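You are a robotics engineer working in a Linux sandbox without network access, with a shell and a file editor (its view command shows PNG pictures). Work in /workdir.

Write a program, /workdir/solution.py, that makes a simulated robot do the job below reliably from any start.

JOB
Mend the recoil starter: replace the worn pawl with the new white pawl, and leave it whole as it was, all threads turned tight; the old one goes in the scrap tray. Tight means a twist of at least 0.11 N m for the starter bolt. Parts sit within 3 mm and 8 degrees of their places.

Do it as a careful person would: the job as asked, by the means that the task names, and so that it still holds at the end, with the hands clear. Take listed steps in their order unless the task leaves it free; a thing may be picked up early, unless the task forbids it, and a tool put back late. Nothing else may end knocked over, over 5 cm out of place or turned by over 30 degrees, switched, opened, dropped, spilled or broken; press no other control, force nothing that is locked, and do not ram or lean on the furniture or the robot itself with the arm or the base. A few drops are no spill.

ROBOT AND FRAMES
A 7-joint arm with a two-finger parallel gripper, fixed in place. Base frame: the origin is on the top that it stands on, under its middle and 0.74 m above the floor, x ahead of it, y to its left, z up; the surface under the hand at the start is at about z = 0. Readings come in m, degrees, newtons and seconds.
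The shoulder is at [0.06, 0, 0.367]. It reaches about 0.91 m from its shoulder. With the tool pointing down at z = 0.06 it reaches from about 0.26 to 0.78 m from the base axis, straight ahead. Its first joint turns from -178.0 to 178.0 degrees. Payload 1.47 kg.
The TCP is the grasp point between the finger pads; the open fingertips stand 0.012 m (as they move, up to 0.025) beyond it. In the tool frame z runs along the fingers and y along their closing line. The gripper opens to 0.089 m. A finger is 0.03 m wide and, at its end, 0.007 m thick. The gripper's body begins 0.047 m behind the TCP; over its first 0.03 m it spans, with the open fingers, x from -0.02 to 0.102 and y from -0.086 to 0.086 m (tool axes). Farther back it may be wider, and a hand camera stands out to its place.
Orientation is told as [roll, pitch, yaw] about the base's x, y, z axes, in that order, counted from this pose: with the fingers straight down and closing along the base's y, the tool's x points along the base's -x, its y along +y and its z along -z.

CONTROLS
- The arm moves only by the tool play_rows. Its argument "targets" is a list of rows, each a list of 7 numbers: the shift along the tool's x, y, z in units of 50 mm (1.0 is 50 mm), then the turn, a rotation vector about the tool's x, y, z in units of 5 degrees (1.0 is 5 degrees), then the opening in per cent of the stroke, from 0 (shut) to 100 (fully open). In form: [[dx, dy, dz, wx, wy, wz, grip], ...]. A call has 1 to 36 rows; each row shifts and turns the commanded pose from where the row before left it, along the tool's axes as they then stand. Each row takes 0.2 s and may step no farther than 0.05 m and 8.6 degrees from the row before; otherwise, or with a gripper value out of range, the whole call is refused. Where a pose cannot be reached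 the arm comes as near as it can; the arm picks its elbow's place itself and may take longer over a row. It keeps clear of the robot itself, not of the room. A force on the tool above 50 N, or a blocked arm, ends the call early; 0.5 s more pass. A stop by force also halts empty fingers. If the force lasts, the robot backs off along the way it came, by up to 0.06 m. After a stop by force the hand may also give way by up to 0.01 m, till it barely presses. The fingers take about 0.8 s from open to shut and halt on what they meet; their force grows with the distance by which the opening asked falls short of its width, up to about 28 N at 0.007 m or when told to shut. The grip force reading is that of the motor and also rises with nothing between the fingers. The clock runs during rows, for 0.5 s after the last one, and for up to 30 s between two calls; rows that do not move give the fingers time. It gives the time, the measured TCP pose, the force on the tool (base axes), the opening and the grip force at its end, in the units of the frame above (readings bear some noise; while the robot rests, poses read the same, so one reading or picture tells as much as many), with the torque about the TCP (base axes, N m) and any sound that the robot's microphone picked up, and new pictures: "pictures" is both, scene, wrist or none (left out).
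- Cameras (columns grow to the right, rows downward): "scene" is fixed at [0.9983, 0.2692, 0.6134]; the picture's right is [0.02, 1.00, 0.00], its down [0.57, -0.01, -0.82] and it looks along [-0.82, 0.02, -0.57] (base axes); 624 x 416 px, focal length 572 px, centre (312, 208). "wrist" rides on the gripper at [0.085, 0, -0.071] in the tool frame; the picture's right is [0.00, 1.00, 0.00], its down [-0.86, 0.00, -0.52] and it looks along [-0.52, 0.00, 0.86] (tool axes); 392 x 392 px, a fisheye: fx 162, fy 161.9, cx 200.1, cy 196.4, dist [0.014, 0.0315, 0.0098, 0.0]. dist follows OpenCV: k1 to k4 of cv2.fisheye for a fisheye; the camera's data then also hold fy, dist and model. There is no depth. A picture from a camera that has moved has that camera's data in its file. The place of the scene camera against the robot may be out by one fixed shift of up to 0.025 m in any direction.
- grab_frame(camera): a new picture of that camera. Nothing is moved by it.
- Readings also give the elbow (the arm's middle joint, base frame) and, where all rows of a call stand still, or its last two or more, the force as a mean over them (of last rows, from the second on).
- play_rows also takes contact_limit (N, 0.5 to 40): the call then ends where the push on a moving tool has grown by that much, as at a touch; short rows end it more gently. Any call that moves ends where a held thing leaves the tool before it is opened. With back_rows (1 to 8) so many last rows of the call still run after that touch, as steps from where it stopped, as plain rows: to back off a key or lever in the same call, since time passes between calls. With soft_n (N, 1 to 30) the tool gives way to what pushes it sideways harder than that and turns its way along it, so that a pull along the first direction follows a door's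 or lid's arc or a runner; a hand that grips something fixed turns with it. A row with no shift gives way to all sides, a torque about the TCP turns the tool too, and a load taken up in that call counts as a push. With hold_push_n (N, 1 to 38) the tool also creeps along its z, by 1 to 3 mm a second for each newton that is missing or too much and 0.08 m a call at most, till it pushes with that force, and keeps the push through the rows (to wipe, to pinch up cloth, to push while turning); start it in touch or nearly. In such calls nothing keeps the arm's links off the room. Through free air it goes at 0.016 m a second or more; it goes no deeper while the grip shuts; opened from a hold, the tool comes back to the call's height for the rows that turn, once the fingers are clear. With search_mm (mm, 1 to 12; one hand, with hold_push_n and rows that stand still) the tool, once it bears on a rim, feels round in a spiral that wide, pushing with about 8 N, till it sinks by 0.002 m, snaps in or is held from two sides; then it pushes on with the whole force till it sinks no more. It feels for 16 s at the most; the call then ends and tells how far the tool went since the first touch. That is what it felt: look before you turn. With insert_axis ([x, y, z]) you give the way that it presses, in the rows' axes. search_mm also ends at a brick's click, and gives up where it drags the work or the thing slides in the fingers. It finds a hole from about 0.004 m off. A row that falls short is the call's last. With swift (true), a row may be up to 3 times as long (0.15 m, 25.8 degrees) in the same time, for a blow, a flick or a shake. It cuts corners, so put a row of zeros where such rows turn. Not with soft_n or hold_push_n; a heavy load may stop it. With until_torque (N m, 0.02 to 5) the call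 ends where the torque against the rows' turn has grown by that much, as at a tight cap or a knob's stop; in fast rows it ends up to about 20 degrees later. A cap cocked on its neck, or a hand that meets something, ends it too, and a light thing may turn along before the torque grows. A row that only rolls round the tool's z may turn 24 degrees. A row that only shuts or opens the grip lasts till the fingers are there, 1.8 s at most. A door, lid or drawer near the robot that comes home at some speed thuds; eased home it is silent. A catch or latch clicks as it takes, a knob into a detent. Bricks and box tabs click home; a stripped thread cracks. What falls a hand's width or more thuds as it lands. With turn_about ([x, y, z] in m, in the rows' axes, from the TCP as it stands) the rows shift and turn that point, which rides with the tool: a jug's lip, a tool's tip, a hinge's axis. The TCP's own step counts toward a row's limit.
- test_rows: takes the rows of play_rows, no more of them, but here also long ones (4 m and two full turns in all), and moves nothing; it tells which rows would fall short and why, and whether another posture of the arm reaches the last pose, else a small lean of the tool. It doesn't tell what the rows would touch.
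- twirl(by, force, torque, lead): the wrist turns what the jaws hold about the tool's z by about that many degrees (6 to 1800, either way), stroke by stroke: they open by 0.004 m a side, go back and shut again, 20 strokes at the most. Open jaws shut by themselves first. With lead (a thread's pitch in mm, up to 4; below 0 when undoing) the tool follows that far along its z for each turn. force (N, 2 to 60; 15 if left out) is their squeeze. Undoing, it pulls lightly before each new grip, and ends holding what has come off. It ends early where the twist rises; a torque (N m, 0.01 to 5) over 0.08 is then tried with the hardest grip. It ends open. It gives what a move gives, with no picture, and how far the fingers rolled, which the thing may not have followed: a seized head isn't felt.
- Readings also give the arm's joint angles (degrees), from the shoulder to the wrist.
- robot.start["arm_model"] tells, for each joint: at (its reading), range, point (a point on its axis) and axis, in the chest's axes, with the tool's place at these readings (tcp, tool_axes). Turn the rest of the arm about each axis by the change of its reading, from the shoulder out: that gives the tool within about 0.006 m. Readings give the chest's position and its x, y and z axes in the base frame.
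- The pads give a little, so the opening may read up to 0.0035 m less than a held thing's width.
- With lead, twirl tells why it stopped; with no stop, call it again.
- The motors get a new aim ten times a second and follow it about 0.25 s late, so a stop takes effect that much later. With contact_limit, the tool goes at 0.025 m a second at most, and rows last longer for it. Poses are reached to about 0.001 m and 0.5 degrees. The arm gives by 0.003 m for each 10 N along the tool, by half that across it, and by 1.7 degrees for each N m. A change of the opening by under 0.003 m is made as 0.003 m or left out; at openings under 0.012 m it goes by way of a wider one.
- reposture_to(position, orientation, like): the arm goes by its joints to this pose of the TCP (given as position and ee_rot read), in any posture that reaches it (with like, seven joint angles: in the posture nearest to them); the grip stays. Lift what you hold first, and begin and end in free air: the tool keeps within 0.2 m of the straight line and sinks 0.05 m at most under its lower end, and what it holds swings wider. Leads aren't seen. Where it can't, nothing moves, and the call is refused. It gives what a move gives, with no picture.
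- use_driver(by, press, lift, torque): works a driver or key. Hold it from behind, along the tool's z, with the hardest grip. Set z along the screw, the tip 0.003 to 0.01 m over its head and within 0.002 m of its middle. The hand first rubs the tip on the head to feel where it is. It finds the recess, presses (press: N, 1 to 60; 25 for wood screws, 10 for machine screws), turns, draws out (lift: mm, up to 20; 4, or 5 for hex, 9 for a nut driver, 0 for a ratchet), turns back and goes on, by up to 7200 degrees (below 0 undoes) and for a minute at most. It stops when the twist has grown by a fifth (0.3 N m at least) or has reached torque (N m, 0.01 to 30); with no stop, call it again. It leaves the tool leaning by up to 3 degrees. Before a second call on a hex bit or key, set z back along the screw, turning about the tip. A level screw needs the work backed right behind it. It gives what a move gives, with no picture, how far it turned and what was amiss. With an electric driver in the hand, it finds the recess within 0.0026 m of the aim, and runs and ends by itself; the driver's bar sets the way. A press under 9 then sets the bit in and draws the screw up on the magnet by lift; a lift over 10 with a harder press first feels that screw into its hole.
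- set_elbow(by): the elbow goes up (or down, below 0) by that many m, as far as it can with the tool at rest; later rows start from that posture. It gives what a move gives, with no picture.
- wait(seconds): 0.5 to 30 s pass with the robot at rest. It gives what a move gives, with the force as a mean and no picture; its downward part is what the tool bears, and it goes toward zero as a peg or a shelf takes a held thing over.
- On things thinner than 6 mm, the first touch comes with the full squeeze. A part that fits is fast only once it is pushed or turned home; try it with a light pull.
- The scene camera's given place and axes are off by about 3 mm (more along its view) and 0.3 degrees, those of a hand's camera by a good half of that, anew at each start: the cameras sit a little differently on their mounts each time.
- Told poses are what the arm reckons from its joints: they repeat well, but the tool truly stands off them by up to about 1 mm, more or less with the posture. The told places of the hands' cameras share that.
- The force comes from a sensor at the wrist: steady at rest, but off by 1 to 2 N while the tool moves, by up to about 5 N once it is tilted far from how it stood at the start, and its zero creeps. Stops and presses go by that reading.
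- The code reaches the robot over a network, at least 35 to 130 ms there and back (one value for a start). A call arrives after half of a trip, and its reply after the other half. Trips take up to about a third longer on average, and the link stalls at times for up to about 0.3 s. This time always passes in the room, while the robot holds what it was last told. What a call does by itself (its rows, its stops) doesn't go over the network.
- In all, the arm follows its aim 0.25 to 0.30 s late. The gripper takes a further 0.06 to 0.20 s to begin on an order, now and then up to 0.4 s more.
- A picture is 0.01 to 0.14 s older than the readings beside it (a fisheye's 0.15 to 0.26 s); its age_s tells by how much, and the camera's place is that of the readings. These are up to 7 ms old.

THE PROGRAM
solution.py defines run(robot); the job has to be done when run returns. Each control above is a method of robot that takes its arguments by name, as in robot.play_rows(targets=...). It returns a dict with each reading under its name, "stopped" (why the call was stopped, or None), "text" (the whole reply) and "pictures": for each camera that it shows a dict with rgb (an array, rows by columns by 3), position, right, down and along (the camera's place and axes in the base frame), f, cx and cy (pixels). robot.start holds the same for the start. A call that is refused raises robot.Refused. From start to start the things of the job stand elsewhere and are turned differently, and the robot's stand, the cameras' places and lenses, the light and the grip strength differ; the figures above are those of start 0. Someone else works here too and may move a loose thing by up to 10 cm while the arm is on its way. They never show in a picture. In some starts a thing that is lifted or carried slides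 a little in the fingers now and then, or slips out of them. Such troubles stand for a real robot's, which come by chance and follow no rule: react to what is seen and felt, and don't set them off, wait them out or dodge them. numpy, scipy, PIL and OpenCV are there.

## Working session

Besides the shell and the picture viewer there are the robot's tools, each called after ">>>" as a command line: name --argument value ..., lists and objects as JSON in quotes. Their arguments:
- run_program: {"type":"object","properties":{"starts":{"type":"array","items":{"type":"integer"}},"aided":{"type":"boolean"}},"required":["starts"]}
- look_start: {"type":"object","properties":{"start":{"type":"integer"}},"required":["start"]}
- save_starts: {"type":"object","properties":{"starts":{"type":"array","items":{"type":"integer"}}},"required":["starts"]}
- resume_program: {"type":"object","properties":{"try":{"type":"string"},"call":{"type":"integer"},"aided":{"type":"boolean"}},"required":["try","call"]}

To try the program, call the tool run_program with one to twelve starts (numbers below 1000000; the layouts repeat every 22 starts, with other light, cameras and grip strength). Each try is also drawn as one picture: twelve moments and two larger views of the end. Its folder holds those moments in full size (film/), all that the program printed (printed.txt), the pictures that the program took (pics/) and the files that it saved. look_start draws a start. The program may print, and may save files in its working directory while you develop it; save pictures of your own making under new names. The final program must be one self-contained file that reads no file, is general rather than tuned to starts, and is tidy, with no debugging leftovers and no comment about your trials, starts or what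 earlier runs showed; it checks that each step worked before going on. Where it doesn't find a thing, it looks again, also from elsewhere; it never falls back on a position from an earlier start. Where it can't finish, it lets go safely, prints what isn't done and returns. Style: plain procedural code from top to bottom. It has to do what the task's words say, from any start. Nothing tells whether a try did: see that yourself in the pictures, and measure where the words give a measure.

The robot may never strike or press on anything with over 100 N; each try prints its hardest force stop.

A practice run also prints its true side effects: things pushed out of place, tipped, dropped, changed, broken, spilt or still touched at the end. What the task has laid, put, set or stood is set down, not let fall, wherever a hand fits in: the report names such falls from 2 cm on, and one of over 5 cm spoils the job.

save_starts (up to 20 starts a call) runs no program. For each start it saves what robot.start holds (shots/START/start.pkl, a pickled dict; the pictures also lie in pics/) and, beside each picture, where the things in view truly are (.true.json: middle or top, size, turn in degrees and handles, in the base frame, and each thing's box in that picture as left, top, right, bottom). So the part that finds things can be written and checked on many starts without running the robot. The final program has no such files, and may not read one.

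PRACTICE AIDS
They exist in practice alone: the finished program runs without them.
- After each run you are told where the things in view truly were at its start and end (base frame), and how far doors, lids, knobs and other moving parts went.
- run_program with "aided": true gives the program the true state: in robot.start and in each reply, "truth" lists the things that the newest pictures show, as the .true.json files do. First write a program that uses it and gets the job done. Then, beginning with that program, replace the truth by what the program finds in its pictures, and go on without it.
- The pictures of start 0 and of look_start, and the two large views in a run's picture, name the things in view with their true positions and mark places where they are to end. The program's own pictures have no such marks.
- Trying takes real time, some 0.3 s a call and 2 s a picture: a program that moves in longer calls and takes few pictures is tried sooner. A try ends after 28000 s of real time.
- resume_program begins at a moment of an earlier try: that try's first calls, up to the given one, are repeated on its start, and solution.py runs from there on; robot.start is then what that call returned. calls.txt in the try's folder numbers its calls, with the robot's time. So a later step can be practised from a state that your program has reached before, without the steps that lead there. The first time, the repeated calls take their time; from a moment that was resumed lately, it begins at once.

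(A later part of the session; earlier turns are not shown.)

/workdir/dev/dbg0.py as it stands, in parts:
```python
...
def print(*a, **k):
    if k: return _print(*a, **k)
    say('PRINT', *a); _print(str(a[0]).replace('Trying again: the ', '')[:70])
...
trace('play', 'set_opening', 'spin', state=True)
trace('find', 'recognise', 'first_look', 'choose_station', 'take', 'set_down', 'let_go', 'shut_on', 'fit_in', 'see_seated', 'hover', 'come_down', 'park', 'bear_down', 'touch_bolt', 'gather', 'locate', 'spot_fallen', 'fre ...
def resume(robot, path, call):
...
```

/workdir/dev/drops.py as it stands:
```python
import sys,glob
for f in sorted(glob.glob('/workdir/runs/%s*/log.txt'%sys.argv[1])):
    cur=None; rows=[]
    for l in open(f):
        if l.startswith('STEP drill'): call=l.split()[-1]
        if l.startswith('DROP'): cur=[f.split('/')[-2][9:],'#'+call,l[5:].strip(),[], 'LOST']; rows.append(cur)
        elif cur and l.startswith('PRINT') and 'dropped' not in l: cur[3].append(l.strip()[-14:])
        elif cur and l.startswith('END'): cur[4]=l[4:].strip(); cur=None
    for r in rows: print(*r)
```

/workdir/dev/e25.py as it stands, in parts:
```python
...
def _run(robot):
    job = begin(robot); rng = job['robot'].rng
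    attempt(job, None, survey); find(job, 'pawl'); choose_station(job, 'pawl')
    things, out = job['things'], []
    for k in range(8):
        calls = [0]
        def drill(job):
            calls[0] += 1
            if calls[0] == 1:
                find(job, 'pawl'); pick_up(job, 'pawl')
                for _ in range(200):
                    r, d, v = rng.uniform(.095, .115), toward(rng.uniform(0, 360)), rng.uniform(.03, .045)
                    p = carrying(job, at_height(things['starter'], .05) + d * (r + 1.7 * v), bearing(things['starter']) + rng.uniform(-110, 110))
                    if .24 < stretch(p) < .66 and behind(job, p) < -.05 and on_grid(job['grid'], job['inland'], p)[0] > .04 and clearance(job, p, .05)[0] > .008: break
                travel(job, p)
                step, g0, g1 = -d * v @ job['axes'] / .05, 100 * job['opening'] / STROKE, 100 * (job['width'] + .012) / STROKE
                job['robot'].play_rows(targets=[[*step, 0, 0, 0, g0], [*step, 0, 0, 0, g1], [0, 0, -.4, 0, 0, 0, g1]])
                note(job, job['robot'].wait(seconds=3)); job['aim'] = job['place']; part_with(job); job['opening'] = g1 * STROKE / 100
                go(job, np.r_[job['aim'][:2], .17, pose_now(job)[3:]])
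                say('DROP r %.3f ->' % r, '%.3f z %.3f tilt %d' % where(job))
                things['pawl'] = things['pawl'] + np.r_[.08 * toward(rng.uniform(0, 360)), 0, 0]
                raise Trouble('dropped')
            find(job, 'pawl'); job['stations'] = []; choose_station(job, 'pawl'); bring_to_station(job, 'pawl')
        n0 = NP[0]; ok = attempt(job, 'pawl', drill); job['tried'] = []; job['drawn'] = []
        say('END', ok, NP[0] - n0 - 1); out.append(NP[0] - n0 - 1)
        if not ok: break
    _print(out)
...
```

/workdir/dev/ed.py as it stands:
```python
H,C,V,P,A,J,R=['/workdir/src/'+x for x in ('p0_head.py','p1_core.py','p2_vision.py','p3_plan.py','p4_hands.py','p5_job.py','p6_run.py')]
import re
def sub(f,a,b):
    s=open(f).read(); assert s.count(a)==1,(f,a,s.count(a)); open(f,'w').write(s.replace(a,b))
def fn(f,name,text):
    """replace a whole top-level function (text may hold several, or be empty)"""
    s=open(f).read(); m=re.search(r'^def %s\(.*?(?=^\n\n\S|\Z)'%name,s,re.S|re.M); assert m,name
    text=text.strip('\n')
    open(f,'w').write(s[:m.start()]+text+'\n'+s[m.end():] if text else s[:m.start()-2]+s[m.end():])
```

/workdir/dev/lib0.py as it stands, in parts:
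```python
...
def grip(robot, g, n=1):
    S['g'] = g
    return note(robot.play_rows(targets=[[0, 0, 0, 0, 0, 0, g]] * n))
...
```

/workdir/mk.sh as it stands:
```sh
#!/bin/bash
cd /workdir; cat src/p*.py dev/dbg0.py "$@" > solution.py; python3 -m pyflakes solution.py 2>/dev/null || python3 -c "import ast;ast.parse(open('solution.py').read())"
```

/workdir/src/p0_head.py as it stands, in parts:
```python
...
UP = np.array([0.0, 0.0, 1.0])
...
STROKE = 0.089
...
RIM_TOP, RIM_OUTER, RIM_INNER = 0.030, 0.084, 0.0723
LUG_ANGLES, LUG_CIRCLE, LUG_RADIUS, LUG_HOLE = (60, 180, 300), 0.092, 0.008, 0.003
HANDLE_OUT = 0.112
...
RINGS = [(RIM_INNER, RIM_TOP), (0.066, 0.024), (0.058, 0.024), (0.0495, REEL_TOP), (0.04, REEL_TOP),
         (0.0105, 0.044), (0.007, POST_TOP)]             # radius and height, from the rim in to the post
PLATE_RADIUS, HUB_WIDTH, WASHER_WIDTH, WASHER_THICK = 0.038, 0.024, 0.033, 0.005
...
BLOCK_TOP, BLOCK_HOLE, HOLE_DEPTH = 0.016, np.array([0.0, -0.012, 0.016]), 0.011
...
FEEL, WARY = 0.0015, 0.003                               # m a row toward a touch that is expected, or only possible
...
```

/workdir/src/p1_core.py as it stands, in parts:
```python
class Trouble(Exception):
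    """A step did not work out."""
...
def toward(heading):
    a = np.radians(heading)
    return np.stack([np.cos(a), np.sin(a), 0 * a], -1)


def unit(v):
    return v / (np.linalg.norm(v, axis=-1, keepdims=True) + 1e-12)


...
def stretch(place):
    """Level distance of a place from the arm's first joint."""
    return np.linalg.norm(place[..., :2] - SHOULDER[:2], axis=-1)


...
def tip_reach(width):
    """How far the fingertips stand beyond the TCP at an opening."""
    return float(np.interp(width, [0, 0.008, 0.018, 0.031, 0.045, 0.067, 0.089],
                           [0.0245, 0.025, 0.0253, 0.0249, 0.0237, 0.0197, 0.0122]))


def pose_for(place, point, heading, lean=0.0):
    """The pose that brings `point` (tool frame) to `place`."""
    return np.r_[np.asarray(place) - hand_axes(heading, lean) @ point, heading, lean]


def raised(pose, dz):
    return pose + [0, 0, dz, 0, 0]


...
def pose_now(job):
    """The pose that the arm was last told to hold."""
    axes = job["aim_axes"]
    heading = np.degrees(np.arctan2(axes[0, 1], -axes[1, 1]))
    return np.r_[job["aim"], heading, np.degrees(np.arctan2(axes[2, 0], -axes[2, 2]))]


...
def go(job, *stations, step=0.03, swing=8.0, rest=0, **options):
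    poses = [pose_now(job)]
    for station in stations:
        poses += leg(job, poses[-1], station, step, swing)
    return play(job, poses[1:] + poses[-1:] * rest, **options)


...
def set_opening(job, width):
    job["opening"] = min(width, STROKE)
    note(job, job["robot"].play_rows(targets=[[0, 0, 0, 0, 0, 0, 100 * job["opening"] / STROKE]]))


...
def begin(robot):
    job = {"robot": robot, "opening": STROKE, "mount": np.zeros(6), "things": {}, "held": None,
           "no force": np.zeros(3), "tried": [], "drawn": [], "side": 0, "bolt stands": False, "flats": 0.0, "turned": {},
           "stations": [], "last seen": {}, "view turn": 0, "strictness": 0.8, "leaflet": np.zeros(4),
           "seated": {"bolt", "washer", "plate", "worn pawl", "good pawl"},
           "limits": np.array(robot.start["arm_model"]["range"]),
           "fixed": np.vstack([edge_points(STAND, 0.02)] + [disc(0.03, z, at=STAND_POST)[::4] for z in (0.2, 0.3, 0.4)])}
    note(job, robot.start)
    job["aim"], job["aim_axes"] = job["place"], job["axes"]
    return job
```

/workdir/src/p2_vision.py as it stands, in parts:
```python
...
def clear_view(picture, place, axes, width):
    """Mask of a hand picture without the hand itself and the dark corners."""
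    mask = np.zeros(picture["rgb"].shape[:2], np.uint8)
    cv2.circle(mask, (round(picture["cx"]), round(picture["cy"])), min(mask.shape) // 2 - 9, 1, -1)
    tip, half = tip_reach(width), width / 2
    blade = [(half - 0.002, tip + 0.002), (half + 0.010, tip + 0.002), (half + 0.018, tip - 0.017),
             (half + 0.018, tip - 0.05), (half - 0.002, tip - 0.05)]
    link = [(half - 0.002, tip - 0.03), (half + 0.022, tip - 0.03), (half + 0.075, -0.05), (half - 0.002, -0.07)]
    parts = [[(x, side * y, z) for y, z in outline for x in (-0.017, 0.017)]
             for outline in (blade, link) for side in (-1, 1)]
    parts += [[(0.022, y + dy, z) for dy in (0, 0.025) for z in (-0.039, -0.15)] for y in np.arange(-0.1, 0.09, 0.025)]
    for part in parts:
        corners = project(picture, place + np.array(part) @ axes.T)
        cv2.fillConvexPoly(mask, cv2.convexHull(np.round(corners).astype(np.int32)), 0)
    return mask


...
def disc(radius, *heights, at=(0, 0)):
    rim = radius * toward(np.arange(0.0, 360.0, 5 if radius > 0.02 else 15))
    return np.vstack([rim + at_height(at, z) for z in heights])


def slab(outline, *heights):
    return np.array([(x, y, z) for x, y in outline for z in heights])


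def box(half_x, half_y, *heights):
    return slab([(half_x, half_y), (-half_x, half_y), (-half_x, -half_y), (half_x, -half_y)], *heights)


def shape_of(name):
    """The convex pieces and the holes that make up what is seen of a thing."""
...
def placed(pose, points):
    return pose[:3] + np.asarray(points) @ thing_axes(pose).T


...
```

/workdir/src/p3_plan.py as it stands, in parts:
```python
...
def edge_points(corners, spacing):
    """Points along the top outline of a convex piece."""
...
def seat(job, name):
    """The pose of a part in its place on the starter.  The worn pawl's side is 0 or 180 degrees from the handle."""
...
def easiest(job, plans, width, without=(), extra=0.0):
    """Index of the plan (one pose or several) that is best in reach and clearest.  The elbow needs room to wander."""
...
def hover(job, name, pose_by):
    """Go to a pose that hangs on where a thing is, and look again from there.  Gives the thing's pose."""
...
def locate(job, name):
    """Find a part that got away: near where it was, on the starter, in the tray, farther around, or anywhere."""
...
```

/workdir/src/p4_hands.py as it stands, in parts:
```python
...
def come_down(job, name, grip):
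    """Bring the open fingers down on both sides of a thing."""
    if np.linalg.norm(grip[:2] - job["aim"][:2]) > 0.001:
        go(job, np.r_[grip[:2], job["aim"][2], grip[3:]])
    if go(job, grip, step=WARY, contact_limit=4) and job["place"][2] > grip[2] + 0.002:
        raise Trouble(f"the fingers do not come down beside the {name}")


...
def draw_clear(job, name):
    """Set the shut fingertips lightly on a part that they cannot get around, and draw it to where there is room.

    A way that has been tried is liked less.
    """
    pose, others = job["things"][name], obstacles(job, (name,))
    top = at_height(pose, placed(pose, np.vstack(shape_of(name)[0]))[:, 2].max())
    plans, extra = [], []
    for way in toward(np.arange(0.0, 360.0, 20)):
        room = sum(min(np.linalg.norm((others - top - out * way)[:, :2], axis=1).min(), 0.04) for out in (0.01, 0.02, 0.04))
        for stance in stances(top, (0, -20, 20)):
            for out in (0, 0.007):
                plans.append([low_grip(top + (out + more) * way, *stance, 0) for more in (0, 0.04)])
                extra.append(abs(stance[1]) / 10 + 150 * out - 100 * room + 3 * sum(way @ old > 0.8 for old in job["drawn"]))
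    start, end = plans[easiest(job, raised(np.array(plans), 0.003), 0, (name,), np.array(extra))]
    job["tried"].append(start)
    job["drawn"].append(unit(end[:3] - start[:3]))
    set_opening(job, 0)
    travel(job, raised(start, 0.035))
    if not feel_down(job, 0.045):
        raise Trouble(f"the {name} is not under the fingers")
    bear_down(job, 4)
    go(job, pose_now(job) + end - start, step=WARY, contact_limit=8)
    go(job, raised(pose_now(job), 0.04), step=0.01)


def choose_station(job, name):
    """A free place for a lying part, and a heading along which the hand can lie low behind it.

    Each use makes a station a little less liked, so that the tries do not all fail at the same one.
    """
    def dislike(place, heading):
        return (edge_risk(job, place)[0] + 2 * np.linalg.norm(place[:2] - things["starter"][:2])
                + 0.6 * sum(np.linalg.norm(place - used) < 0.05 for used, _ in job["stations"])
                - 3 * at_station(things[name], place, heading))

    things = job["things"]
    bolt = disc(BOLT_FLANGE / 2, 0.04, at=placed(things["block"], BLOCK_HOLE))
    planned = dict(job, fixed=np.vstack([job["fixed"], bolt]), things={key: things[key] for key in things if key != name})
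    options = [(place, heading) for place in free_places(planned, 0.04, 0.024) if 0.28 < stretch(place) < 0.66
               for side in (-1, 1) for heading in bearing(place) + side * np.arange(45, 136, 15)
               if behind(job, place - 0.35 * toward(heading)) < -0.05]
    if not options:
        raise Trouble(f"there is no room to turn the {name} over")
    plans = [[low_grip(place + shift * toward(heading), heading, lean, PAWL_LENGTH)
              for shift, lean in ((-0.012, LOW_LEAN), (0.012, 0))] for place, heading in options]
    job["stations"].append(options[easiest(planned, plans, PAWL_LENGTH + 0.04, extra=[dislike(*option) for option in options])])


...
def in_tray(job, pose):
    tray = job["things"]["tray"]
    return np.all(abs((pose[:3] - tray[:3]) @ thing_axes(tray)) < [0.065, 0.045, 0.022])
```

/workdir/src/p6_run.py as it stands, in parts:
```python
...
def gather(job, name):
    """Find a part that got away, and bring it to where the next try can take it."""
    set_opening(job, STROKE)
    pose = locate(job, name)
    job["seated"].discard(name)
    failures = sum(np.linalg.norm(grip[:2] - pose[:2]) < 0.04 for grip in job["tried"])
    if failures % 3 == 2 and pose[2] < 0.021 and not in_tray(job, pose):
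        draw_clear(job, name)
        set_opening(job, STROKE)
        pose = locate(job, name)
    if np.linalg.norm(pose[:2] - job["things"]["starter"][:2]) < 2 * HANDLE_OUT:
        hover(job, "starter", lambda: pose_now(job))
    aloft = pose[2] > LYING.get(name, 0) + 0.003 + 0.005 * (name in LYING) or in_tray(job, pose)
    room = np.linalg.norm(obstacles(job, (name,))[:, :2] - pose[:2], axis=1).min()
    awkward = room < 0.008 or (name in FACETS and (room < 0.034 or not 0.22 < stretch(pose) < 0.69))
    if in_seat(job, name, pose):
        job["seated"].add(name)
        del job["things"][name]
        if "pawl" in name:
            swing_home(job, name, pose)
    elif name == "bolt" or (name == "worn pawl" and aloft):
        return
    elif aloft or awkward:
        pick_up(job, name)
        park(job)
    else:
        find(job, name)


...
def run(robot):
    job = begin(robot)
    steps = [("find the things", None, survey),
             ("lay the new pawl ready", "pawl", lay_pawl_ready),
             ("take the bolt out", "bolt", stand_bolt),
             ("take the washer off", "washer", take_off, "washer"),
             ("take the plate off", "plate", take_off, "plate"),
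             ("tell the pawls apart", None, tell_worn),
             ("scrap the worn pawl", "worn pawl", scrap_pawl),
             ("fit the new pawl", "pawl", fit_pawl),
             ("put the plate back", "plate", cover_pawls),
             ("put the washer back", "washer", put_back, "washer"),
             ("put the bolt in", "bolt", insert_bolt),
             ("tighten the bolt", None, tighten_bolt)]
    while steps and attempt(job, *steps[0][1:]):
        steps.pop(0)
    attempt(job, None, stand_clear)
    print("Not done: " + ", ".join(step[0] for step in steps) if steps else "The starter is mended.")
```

```bash
cd /workdir && python3 - <<'E'
exec(open('/workdir/dev/ed.py').read())
fn(P,'obstacles','''def outline(name, pose):
    """Points along the top edges of a thing."""
    extras = {"starter": [box(0.013, 0.042, 0.03) + [HANDLE_OUT, 0, 0]] + [disc(*ring) for ring in RINGS],
              "block": [box(0.013, 0.016, BLOCK_TOP)], "plate": [disc(0.025, 0.003), disc(HUB_WIDTH / 2, 0.013)]}
    return np.vstack([edge_points(placed(pose, piece), 0.006) for piece in shape_of(name)[0] + extras.get(name, [])])


def obstacles(job, without=()):
    """Points on all that the hand must not touch."""
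    things = dict(job["things"], **{name: seat(job, name) for name in job["seated"] if "starter" in job["things"]})
    return np.vstack([job["fixed"]] + [outline(name, pose) for name, pose in things.items() if name not in without])


def level_gap(points, others):
    """The least distance between two sets of points, as seen from above."""
    return np.linalg.norm(np.atleast_2d(points)[:, None, :2] - others[:, :2], axis=-1).min()
''')
sub(V,'''for y, z in outline for x in (-0.017, 0.017)]
             for outline in (blade, link)''','''for y, z in profile for x in (-0.017, 0.017)]
             for profile in (blade, link)''')
sub(V,'''def slab(outline, *heights):
    return np.array([(x, y, z) for x, y in outline for z in heights])''','''def slab(corners, *heights):
    return np.array([(x, y, z) for x, y in corners for z in heights])''')
sub(A,'''def choose_station(job, name):''','''def slide_starter(job, offset=0.0):
    """Take the starter by its rim and slide it till it stands that far off its own place."""
    def grip_by(angle, side):
        starter = job["things"]["starter"]
        tips = placed(starter, (RIM_OUTER - RIM_WIDTH / 2) * toward(angle) + (RIM_TOP - 0.0045) * UP)
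        return pose_for(tips, [0, 0, tip_reach(RIM_WIDTH)], starter[3] + angle + side)

    shift = np.r_[offset - job["slid"], 0, 0]
    if np.linalg.norm(shift) < 0.003:
        return
    ways = [(angle, side) for angle in RIM_HOLDS for side in (-90, 90)]
    skew = [abs(toward(grip_by(*way)[3]) @ unit(shift[:3])) for way in ways]
    way = ways[easiest(job, [[grip_by(*way), grip_by(*way) + shift] for way in ways], RIM_WIDTH + 0.009, ("starter",), skew)]
    set_opening(job, RIM_WIDTH + 0.009)
    hover(job, "starter", lambda: raised(grip_by(*way), 0.07))
    come_down(job, "rim", grip_by(*way))
    set_opening(job, 0)
    if abs(job["width"] - RIM_WIDTH) > 0.004:
        raise Trouble("the rim is not in the fingers")
    start = pose_now(job)
    go(job, start + shift, step=FEEL, contact_limit=8)
    job["slid"] += job["aim"] - start[:3]
    job["things"]["starter"][:2] += job["aim"][:2] - start[:2]
    set_opening(job, RIM_WIDTH + 0.009)
    go(job, raised(pose_now(job), 0.07), step=0.01)
    hover(job, "starter", lambda: pose_now(job))


def make_room(job, name):
    """Free a fallen part that lies under the starter's rim, or that the fingers keep missing.  True if anything was moved."""
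    def room(offset):
        shift = offset - job["slid"]
        return (level_gap(part, housing + shift) + 3 * min(level_gap(others, housing + shift), 0.01)
                + 0.3 * min(stretch(starter[:3] + shift), 0.24))

    pose, starter = job["things"][name], job["things"]["starter"]
    part, housing, others = outline(name, pose), outline("starter", starter), obstacles(job, {name, "starter", *job["seated"]})
    if pose[2] > 0.021 or in_tray(job, pose):
        return False
    if level_gap(part, housing) < 0.005:
        slide_starter(job, max(0.03 * toward(np.arange(0.0, 360.0, 20)), key=room))
    elif sum(np.linalg.norm(grip[:2] - pose[:2]) < 0.04 for grip in job["tried"]) % 3 == 2:
        draw_clear(job, name)
    else:
        return False
    return True


def choose_station(job, name):''')
sub(H,'''LUG_ANGLES, LUG_CIRCLE''','''RIM_WIDTH, RIM_HOLDS = 0.013, (35, 90, 120, 150, 210, 240, 270, 325)   # the rim in the fingers, and where it is free to take
LUG_ANGLES, LUG_CIRCLE''')
sub(C,'"tried": [], "drawn": [], ','"tried": [], ')
sub(C,'''"seated": {"bolt", "washer", "plate", "worn pawl", "good pawl"},''','''"drawn": [], "slid": np.zeros(3), "seated": {"bolt", "washer", "plate", "worn pawl", "good pawl"},''')
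sub(R,'''    failures = sum(np.linalg.norm(grip[:2] - pose[:2]) < 0.04 for grip in job["tried"])
    if failures % 3 == 2 and pose[2] < 0.021 and not in_tray(job, pose):
        draw_clear(job, name)
        set_opening(job, STROKE)
        pose = locate(job, name)
    if np.linalg.norm(pose[:2] - job["things"]["starter"][:2]) < 2 * HANDLE_OUT:
        hover(job, "starter", lambda: pose_now(job))
''','''    if np.linalg.norm(pose[:2] - job["things"]["starter"][:2]) < 2 * HANDLE_OUT:
        hover(job, "starter", lambda: pose_now(job))
    if make_room(job, name):
        set_opening(job, STROKE)
        pose = locate(job, name)
''')
sub(R,'room = np.linalg.norm(obstacles(job, (name,))[:, :2] - pose[:2], axis=1).min()','room = level_gap(pose, obstacles(job, (name,)))')
sub(R,'''None, tighten_bolt)]''','''None, tighten_bolt),
             ("have the starter in its place", None, slide_starter)]''')
E
grep -n "outline" src/*.py | grep -v '"""' | cut -c1-150; sed -i "s/'swing_home', 'nip_up')/'swing_home', 'nip_up', 'slide_starter', 'draw_clear')/" dev/dbg0.py; sed -i "s/^        if not ok: break$/        if not ok: break\n        attempt(job, None, slide_starter)/" dev/e25.py; ./mk.sh dev/e25.py; ./ck | tail -1
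```

```text
src/p0_head.py:61:# The least contrast and the least share of fitting outline for a thing to count as seen.
src/p3_plan.py:23:def outline(name, pose):
src/p3_plan.py:33:    return np.vstack([job["fixed"]] + [outline(name, pose) for name, pose in things.items() if name not in without])
src/p4_hands.py:300:    part, housing, others = outline(name, pose), outline("starter", starter), obstacles(job, {name, "starter", *job["seated"]})
smoke ok
```

>>> run_program --starts '[2645,2641,2662,2665,2668,2671]' --aided true

```text
start 2645: the program ran to its end; ended at 942 s after 452 calls; force stops 0; side effects: none; picture: runs/092_start2645/film.png
truly, at the start (base frame, m): recoil starter middle [0.232, 0.251, 0.031], turned 1.0 degrees; white pawl middle [0.371, 0.406, 0.011], turned -60.0 degrees; guide plate middle [0.224, 0.251, 0.051], turned 1.0 degrees; brake washer middle [0.224, 0.251, 0.059], turned 1.0 degrees; starter bolt middle [0.224, 0.251, 0.057], turned 1.0 degrees; scrap top [0.437, 0.547, 0.004], turned 35.0 degrees; starter leaflet middle [0.123, 0.612, 0.133], turned 35.0 degrees; pawl block middle [0.493, 0.416, 0.008], turned 35.0 degrees; scrap tray middle [0.437, 0.547, 0.015], turned 35.0 degrees
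truly, at the end (base frame, m): recoil starter middle [0.233, 0.25, 0.031], turned 2.0 degrees; white pawl middle [0.416, 0.345, 0.011], turned -47.0 degrees; guide plate middle [0.225, 0.25, 0.051], turned 2.0 degrees; worn pawl middle [0.253, 0.263, 0.032], turned 2.0 degrees; scrap top [0.437, 0.547, 0.004], turned 35.0 degrees; pawl block middle [0.493, 0.416, 0.008], turned 35.0 degrees; scrap tray middle [0.437, 0.547, 0.015], turned 35.0 degrees; starter leaflet middle [0.123, 0.612, 0.133], turned 35.0 degrees
[0, 0, 0, 0, 0, 2, 0, 0]

start 2641: the program ran to its end; ended at 747 s after 357 calls; force stops 0; side effects: st housing is still touched; picture: runs/092_start2641/film.png
truly, at the start (base frame, m): recoil starter middle [0.483, 0.21, 0.031], turned 112.0 degrees; white pawl middle [0.283, 0.196, 0.011], turned 94.0 degrees; guide plate middle [0.486, 0.203, 0.051], turned 112.0 degrees; brake washer middle [0.486, 0.203, 0.059], turned 112.0 degrees; starter bolt middle [0.486, 0.203, 0.057], turned 112.0 degrees; worn pawl middle [0.464, 0.225, 0.032], turned 112.0 degrees; scrap top [0.211, 0.287, 0.004], turned -28.0 degrees; scrap tray middle [0.211, 0.287, 0.015], turned -28.0 degrees; pawl block middle [0.079, 0.278, 0.008], turned 177.0 degrees; starter leaflet middle [0.471, -0.056, 0.133], turned 175.0 degrees
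truly, at the end (base frame, m): recoil starter middle [0.483, 0.22, 0.03], turned 115.0 degrees; white pawl middle [0.416, 0.271, 0.006], turned 41.0 degrees; guide plate middle [0.487, 0.213, 0.05], turned 115.0 degrees; brake washer middle [0.487, 0.213, 0.059], turned 115.0 degrees; starter bolt middle [0.487, 0.213, 0.057], turned 115.0 degrees; worn pawl middle [0.464, 0.234, 0.032], turned 114.0 degrees; scrap top [0.211, 0.287, 0.004], turned -28.0 degrees; scrap tray middle [0.211, 0.287, 0.015], turned -28.0 degrees; starter leaflet middle [0.471, -0.056, 0.133], turned 175.0 degrees; pawl block middle [0.079, 0.278, 0.008], turned 177.0 degrees
[0, 13]

start 2662: the program ran to its end; ended at 1471 s after 695 calls; force stops 0; side effects: none; picture: runs/092_start2662/film.png
truly, at the start (base frame, m): recoil starter middle [0.244, 0.237, 0.031], turned 45.0 degrees; white pawl middle [0.332, 0.476, 0.011], turned 60.0 degrees; guide plate middle [0.238, 0.231, 0.051], turned 45.0 degrees; brake washer middle [0.238, 0.231, 0.059], turned 45.0 degrees; starter bolt middle [0.238, 0.231, 0.057], turned 45.0 degrees; worn pawl middle [0.25, 0.26, 0.032], turned 45.0 degrees; scrap top [0.435, 0.513, 0.004], turned 36.0 degrees; starter leaflet middle [0.116, 0.506, 0.133], turned 37.0 degrees; length of timber middle [-0.251, 0.217, 0.019], turned 123.0 degrees
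truly, at the end (base frame, m): recoil starter middle [0.249, 0.248, 0.031], turned 47.0 degrees; white pawl middle [0.418, 0.328, 0.011], turned -62.0 degrees; guide plate middle [0.243, 0.242, 0.051], turned 47.0 degrees; brake washer middle [0.243, 0.242, 0.059], turned 47.0 degrees; starter bolt middle [0.243, 0.242, 0.057], turned 47.0 degrees; worn pawl middle [0.255, 0.272, 0.032], turned 47.0 degrees; scrap top [0.435, 0.513, 0.004], turned 36.0 degrees; pawl block middle [0.492, 0.382, 0.008], turned 36.0 degrees; scrap tray middle [0.435, 0.513, 0.015], turned 36.0 degrees; starter leaflet middle [0.116, 0.506, 0.133], turned 37.0 degrees
[0, 0, 0, 0, 0, 2, 3, 0]

start 2665: the program ran to its end; ended at 1585 s after 735 calls; force stops 0; side effects: none; picture: runs/092_start2665/film.png
truly, at the start (base frame, m): recoil starter middle [0.409, 0.254, 0.031], turned 164.0 degrees; white pawl middle [0.37, 0.124, 0.011], turned 69.0 degrees; guide plate middle [0.417, 0.251, 0.051], turned 164.0 degrees; brake washer middle [0.417, 0.251, 0.059], turned 164.0 degrees; starter bolt middle [0.417, 0.251, 0.057], turned 164.0 degrees; worn pawl middle [0.386, 0.248, 0.032], turned 164.0 degrees; scrap top [0.182, 0.207, 0.004], turned 88.0 degrees; pawl block middle [0.077, 0.26, 0.008], turned 177.0 degrees; scrap tray middle [0.182, 0.207, 0.015], turned 88.0 degrees
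truly, at the end (base frame, m): recoil starter middle [0.404, 0.25, 0.031], turned 168.0 degrees; white pawl middle [0.443, 0.254, 0.032], turned -12.0 degrees; white pawl middle [0.635, 0.192, 0.005], turned -162.0 degrees; guide plate middle [0.412, 0.248, 0.051], turned 168.0 degrees; brake washer middle [0.412, 0.248, 0.059], turned 168.0 degrees; starter bolt middle [0.412, 0.248, 0.057], turned 168.0 degrees; scrap top [0.182, 0.207, 0.004], turned 88.0 degrees; scrap tray middle [0.182, 0.207, 0.015], turned 88.0 degrees; starter leaflet middle [0.39, -0.128, 0.133], turned 160.0 degrees; pawl block middle [0.077, 0.26, 0.008], turned 177.0 degrees
[0, 0, 3, 0, 0, 0, 0, 2]

start 2668: the program ran to its end; ended at 1112 s after 505 calls; force stops 0; side effects: none; picture: runs/092_start2668/film.png
truly, at the start (base frame, m): recoil starter middle [0.295, 0.364, 0.031], turned -8.0 degrees; white pawl middle [0.602, 0.495, 0.011], turned 87.0 degrees; guide plate middle [0.287, 0.366, 0.051], turned -8.0 degrees; brake washer middle [0.287, 0.366, 0.059], turned -8.0 degrees; starter bolt middle [0.287, 0.366, 0.057], turned -8.0 degrees; worn pawl middle [0.317, 0.373, 0.032], turned -8.0 degrees; scrap top [0.445, 0.586, 0.004], turned 37.0 degrees; starter leaflet middle [0.007, 0.49, 0.133], turned 32.0 degrees; pawl block middle [0.504, 0.456, 0.008], turned 37.0 degrees; scrap tray middle [0.445, 0.586, 0.015], turned 37.0 degrees
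truly, at the end (base frame, m): recoil starter middle [0.295, 0.364, 0.031], turned -8.0 degrees; white pawl middle [0.256, 0.358, 0.032], turned 172.0 degrees; white pawl middle [0.251, 0.206, 0.005], turned 46.0 degrees; guide plate middle [0.287, 0.366, 0.051], turned -8.0 degrees; brake washer middle [0.287, 0.366, 0.059], turned -8.0 degrees; starter bolt middle [0.287, 0.366, 0.057], turned -8.0 degrees; worn pawl middle [0.317, 0.373, 0.032], turned -8.0 degrees; scrap top [0.445, 0.586, 0.004], turned 37.0 degrees; pawl block middle [0.504, 0.456, 0.008], turned 37.0 degrees; starter leaflet middle [0.007, 0.49, 0.133], turned 32.0 degrees; scrap tray middle [0.445, 0.586, 0.015], turned 37.0 degrees
[0, 0, 0, 0, 3, 0, 0, 0]

start 2671: the program ran to its end; ended at 2843 s after 1209 calls; force stops 0; side effects: st housing is still touched; picture: runs/092_start2671/film.png
truly, at the start (base frame, m): recoil starter middle [0.028, -0.239, 0.031], turned -97.0 degrees; white pawl middle [0.099, -0.68, 0.011], turned 111.0 degrees; guide plate middle [0.029, -0.231, 0.051], turned -97.0 degrees; brake washer middle [0.029, -0.231, 0.059], turned -97.0 degrees; starter bolt middle [0.029, -0.231, 0.057], turned -97.0 degrees; worn pawl middle [0.037, -0.262, 0.032], turned -97.0 degrees; scrap top [0.1, -0.51, 0.004], turned 1.0 degrees; pawl block middle [0.016, -0.615, 0.008], turned -91.0 degrees; scrap tray middle [0.1, -0.51, 0.015], turned 1.0 degrees
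truly, at the end (base frame, m): recoil starter middle [0.011, -0.257, 0.031], turned -99.0 degrees; white pawl middle [0.055, -0.316, 0.005], turned -129.0 degrees; guide plate middle [0.012, -0.249, 0.051], turned -99.0 degrees; brake washer middle [0.012, -0.249, 0.059], turned -99.0 degrees; starter bolt middle [0.012, -0.249, 0.057], turned -99.0 degrees; worn pawl middle [0.019, -0.28, 0.032], turned -99.0 degrees; scrap top [0.1, -0.51, 0.004], turned 1.0 degrees; scrap tray middle [0.1, -0.51, 0.015], turned 1.0 degrees; starter leaflet middle [0.333, -0.37, 0.133], turned -97.0 degrees; pawl block middle [0.016, -0.615, 0.008], turned -91.0 degrees
[1, 13]
```

```bash
cd /workdir && cp keep/v8.py solution.py; python3 dev/drops.py 092 | grep -v "\[\] True" | cut -c1-330; grep -h "PRINT" runs/092_*/log.txt | sort | uniq -c; for s in 2641 2662; do grep -A12 "^#.* slide_starter \[" runs/092_start$s/log.txt | head -14 | cut -c1-150; done
```

```text
2641 #106 r 0.099 -> 0.096 z 0.034 tilt 148 ['in the fingers', 'in the fingers', 'in the fingers', 'in the fingers', 'in the fingers', 'in the fingers', 'in the fingers', 'in the fingers', 'in the fingers', 'in the fingers', 'in the fingers', 'in the fingers', 'eside the pawl'] False 13
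2645 #263 r 0.110 -> 0.123 z 0.006 tilt 90 ['eside the pawl', 'eside the pawl'] True 2
2662 #323 r 0.098 -> 0.098 z 0.005 tilt 90 ['eside the pawl', 'eside the pawl'] True 2
2662 #452 r 0.097 -> 0.094 z 0.011 tilt 180 ['in the fingers', 'eside the pawl', 'eside the pawl'] True 3
2665 #139 r 0.100 -> 0.127 z 0.006 tilt 90 ['om the fingers', 'om the fingers', 'om the fingers'] True 3
2665 #614 r 0.109 -> 0.150 z 0.005 tilt 90 ['eside the pawl', 'eside the pawl'] True 2
2668 #223 r 0.109 -> 0.112 z 0.005 tilt 90 ['eside the pawl', 'eside the pawl', 'eside the pawl'] True 3
2671 #30 r 0.111 -> 0.132 z 0.006 tilt 90 ['om the fingers'] True 1
2671 #106 r 0.100 -> 0.084 z 0.005 tilt 90 ['eside the pawl', 'eside the pawl', 'eside the pawl', 'eside the pawl', 'eside the pawl', 'eside the pawl', 'eside the pawl', 'eside the pawl', 'eside the pawl', 'eside the pawl', 'eside the pawl', 'not to be seen', 'eside the pawl'] False 13
     35 PRINT Trying again: dropped
     24 PRINT Trying again: the fingers do not come down beside the pawl
     14 PRINT Trying again: the pawl is not in the fingers
      1 PRINT Trying again: the pawl is not to be seen
      4 PRINT Trying again: the pawl slipped from the fingers
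#62 slide_starter [-0.0282  0.0103  0.    ]
    #63 set_opening 125.2 [0.5946, 0.2306, 0.129] [-75.1   0. ] err [-0.3  0.4 -0. ] F [0.0, 0.5, -0.1] M -0.01 w 0.0221 q [45, 39, -25, 100, 22, 46, 
#63 hover starter <lambda>
    #64 play 130.2 [0.4207, 0.2462, 0.1209] [56.7  0. ] err [ 0.1  0.2 -0. ] F [0.2, 0.4, 0.1] M 0.0 w 0.0221 q [34, 16, 0, 136, 0, 28, -22] 
   = hover [  0.485    0.2028   0.0003 111.8115   0.    ]
#65 come_down rim [ 0.4201  0.2453  0.0509 56.8115  0.    ]
    #66 play[4] 135.8 [0.4208, 0.2463, 0.0514] [56.8  0. ] err [0.5 0.9 0.4] F [-0.3, 0.5, -0.2] M 0.0 w 0.0221 q [36, 28, -1, 134, 2, 18, -24] 
    #67 set_opening 137.0 [0.4213, 0.2459, 0.0523] [56.8  0. ] err [1.  0.5 1.3] F [-0.3, -1.4, 2.2] M -0.11 w 0.0139 q [36, 28, -2, 135, 2, 18, -23] 
    #68 play[8] 141.8 [0.394, 0.2571, 0.0526] [56.8  0. ] err [1.7 1.2 1.5] F [2.2, -0.5, 2.8] M 0.06 w 0.0139 q [39, 26, -1, 138, 2, 16, -20] 
    #69 set_opening 142.9 [0.3922, 0.2568, 0.0512] [56.8  0. ] err [-0.1  0.9  0.1] F [-0.1, 0.7, 0.0] M -0.01 w 0.0215 q [39, 26, -1, 138, 2, 16, -20
    #70 play 145.1 [0.3927, 0.257, 0.1223] [56.8  0. ] err [0.3 0.9 1. ] F [-0.2, 0.4, 0.0] M -0.01 w 0.0215 q [40, 14, -2, 140, 0, 27, -19] 
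#70 hover starter <lambda>
    #71 play 146.1 [0.3927, 0.2571, 0.1219] [56.8  0. ] err [0.3 1.  0.6] F [-0.1, 0.3, 0.2] M -0.01 w 0.0215 q [40, 14, -2, 140, 0, 27, -19] 
--
#218 slide_starter [ 0.0052 -0.0295  0.    ]
    #219 set_opening 452.9 [0.1314, 0.2871, 0.1287] [19.3  0. ] err [ 0.1  0.2 -0.3] F [0.0, 0.0, -0.6] M 0.0 w 0.022 q [70, -6, 7, 164, 2, 22, 56] 
#219 hover starter <lambda>
    #220 play 456.8 [0.315, 0.2453, 0.1204] [100.6   0. ] err [ 0.3 -0.  -0.1] F [-0.2, 0.0, -0.6] M 0.0 w 0.022 q [54, 5, -10, 153, 2, 22, -58] 
   = hover [  0.2383   0.2308  -0.0004 405.5535   0.    ]
#221 come_down rim [  0.3144   0.245    0.0503 820.5535   0.    ]
    #222 play[4] 462.4 [0.315, 0.2459, 0.0512] [100.6   0. ] err [0.5 0.8 0.8] F [-0.3, 0.1, -0.6] M 0.01 w 0.022 q [50, 20, -4, 151, 10, 9, -64] 
    #223 set_opening 463.6 [0.3154, 0.2455, 0.0526] [100.6   0. ] err [0.9 0.4 2.2] F [0.7, -1.0, 4.1] M 0.06 w 0.014 q [50, 20, -4, 151, 9, 10, -64] 
    #224 play[8] 468.5 [0.3212, 0.2191, 0.0528] [100.6   0. ] err [1.2 0.5 2.2] F [-0.1, 3.6, 3.3] M -0.18 w 0.014 q [45, 18, -3, 154, 9, 8, -68] 
    #225 set_opening 470.5 [0.3212, 0.219, 0.0528] [100.6   0. ] err [1.2 0.4 2.2] F [-0.3, 0.0, -0.5] M 0.01 w 0.022 q [45, 18, -3, 154, 9, 8, -68] 
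    #226 play 472.8 [0.3206, 0.2164, 0.1213] [100.6   0. ] err [ 0.6 -0.   0.6] F [0.0, 0.0, -0.4] M 0.01 w 0.022 q [48, 2, -8, 156, 1, 22, -62] 
#226 hover starter <lambda>
    #227 play 473.9 [0.3205, 0.2165, 0.121] [100.6   0. ] err [0.5 0.1 0.3] F [-0.2, -0.2, -0.4] M 0.01 w 0.022 q [48, 2, -8, 156, 1, 22, -62] 
--
```

```bash
cd /workdir && cat > dev/case.py <<'E'
import sys,re,glob
f=glob.glob('/workdir/runs/%s*%s/log.txt'%(sys.argv[1],sys.argv[2]))[0]; on=False; out=[]; last=''
for l in open(f):
    if l.startswith('STEP drill'): on = l.split()[-1]==sys.argv[3]
    if not on: continue
    s=re.sub(r'\s+',' ',l.strip())
    if s.startswith('T white') and ', 0.032]' not in s: last=s[13:].rsplit('[',1)[0]
    if s.startswith('= spot'): sh=s.split(',')[-1]
    if s.startswith('= locate'): out.append(s+sh+' true '+last)
    elif re.match(r'#\d+ (slide_starter|draw_clear|park)',s) or s.startswith(('PRINT','DROP')): out.append(s.replace('PRINT Trying again: ',''))
    elif re.match(r'#\d+ take',s): out.append(s.split(' ')[0]+' grip '+s.split('] ',1)[1])
print('\n'.join(out[:int(sys.argv[4]) if len(sys.argv)>4 else 14]))
E
python3 dev/case.py 092 2641 106 9; python3 dev/case.py 092 2671 106 18; python3 dev/case.py 092 2662 323 9;  python3 dev/case.py 092 2662 452 12; python3 dev/case.py 092 2668 223 10
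```

```text
#112 grip [ 0.6796 0.2415 0.0251 396.1741 0. ] 0.0120
DROP r 0.099 -> 0.096 z 0.034 tilt 148
dropped
= locate [ 0.3914 0.2794 0.0325 33.9763 180. ] 0.6695) true [0.393, 0.277, 0.034] -148.0 148 
#140 grip [ 0.3981 0.2694 0.0652 33.9763 0. ] 0.0070
the pawl is not in the fingers
= locate [ 0.3917 0.2785 0.0322 32.9574 180. ] 0.6049) true [0.393, 0.277, 0.034] -148.0 148 
#156 grip [ 0.3983 0.2684 0.0649 62.9574 0. ] 0.0070
the pawl is not in the fingers
#111 grip [ -0.0164 -0.4476 0.0251 275.2209 0. ] 0.0120
DROP r 0.100 -> 0.084 z 0.005 tilt 90
dropped
= locate [ 0.0581 -0.3143 0.0056 327.529 270. ] 0.5436) true [0.054, -0.312, 0.005] -122.0 90 
#136 slide_starter [-0.015 -0.026 0. ]
= locate [ 0.0583 -0.3141 0.0053 327.8629 270. ] 0.6363) true [0.054, -0.312, 0.005] -122.0 90 
#159 grip [ 0.0583 -0.3141 0.0268 327.8629 -15. ] 0.0360
the fingers do not come down beside the pawl
= locate [ 0.0577 -0.3137 0.0038 328.181 270. ] 0.6440) true [0.054, -0.312, 0.005] -122.0 90 
#170 slide_starter [ 0.0282 -0.0103 0. ]
= locate [ 0.0581 -0.3142 0.005 326.6122 270. ] 0.6281) true [0.054, -0.312, 0.005] -122.0 90 
#225 grip [ 0.063 -0.3067 0.0241 596.6122 0. ] 0.0120
the fingers do not come down beside the pawl
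= locate [ 0.0584 -0.3142 0.006 327.0957 270. ] 0.5215) true [0.054, -0.312, 0.005] -122.0 90 
#248 slide_starter [ 0.015 -0.026 0. ]
= locate [ 0.0591 -0.3171 0.0052 321.6702 270. ] 0.6496) true [0.055, -0.315, 0.005] -128.0 90 
#352 grip [ 0.0647 -0.3101 0.0243 591.6702 0. ] 0.0120
the fingers do not come down beside the pawl
#329 grip [ 0.4108 0.3229 0.0251 386.9516 0. ] 0.0120
DROP r 0.098 -> 0.098 z 0.005 tilt 90
dropped
= locate [ 0.3446 0.2431 0.0061 44.8472 270. ] 0.6626) true [0.341, 0.24, 0.005] -46.0 90 
#363 grip [ 0.3446 0.243 0.0275 44.8742 -15. ] 0.0360
the fingers do not come down beside the pawl
= locate [ 0.3441 0.2432 0.0068 45.326 270. ] 0.6296) true [0.341, 0.24, 0.005] -46.0 90 
#374 slide_starter [-0.023 0.0193 0. ]
= locate [ 0.3446 0.2429 0.0065 44.7831 270. ] 0.6057) true [0.341, 0.24, 0.005] -46.0 90 
#458 grip [ 0.4102 0.3237 0.0251 388.059 0. ] 0.0120
DROP r 0.097 -> 0.094 z 0.011 tilt 180
dropped
= locate [ 0.3313 0.2611 0.0048 216.5382 180. ] 0.5344) true [0.332, 0.261, 0.011] 36.0 180 
#494 slide_starter [-0.023 0.0193 0. ]
= locate [ 0.3325 0.2613 0.0184 216.9614 180. ] 0.5087) true [0.332, 0.261, 0.011] 36.0 180 
#514 grip [ 0.3273 0.2725 0.0552 396.9614 -28. ] 0.0070
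the pawl is not in the fingers
= locate [ 0.3316 0.2624 0.0074 36.9275 0. ] 0.5629) true [0.332, 0.261, 0.011] 36.0 180 
#527 slide_starter [-0.023 0.0193 0. ]
= locate [ 0.3316 0.2613 0.0054 216.3701 180. ] 0.6326) true [0.332, 0.261, 0.011] 36.0 180 
#553 grip [ 0.3369 0.2724 0.0387 546.8721 0. ] 0.0070
#231 grip [ 0.252 0.2133 0.0251 408.1549 0. ] 0.0120
DROP r 0.109 -> 0.112 z 0.005 tilt 90
dropped
= locate [ 0.2164 0.2842 0.0065 350.0742 270. ] 0.7379) true [0.211, 0.284, 0.005] -100.0 90 
#264 grip [ 0.2047 0.2858 0.0245 529.7075 0. ] 0.0360
the fingers do not come down beside the pawl
= locate [ 0.2166 0.2833 0.007 349.8884 270. ] 0.6852) true [0.211, 0.284, 0.005] -100.0 90 
#285 grip [ 0.2049 0.2857 0.0245 170.1961 0. ] 0.0360
the fingers do not come down beside the pawl
= locate [ 0.2167 0.2832 0.0065 -10.1331 270. ] 0.8180) true [0.211, 0.284, 0.005] -100.0 90 
```

```bash
cd /workdir && python3 - <<'E'
exec(open('/workdir/dev/ed.py').read())
fn(A,'make_room','''def make_room(job, name):
    """Free a fallen part that lies under the starter's rim, or that the fingers keep missing.  True if anything was moved."""
    def gap(offset):
        return level_gap(outline(name, pose), housing + offset)

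    pose, home = job["things"][name], job["things"]["starter"] - np.r_[job["slid"], 0, 0]
    if pose[2] > 0.021 or in_tray(job, pose):
        return False
    housing, others = outline("starter", home), obstacles(job, {name, "starter", *job["seated"]})
    best = max([offset for offset in 0.04 * toward(np.arange(0.0, 360.0, 15))
                if level_gap(others, housing + offset) > 0.004 and stretch(home[:3] + offset) > 0.21], key=gap, default=job["slid"])
    failures = sum(np.linalg.norm(grip[:2] - pose[:2]) < 0.04 for grip in job["tried"])
    if gap(job["slid"]) < min(0.015 if failures else 0.005, gap(best) - 0.005):
        slide_starter(job, best)
    elif failures % 3 == 2:
        draw_clear(job, name)
    else:
        return False
    return True
''')
E
./mk.sh dev/e25.py; ./ck | tail -1
```

```text
smoke ok
```

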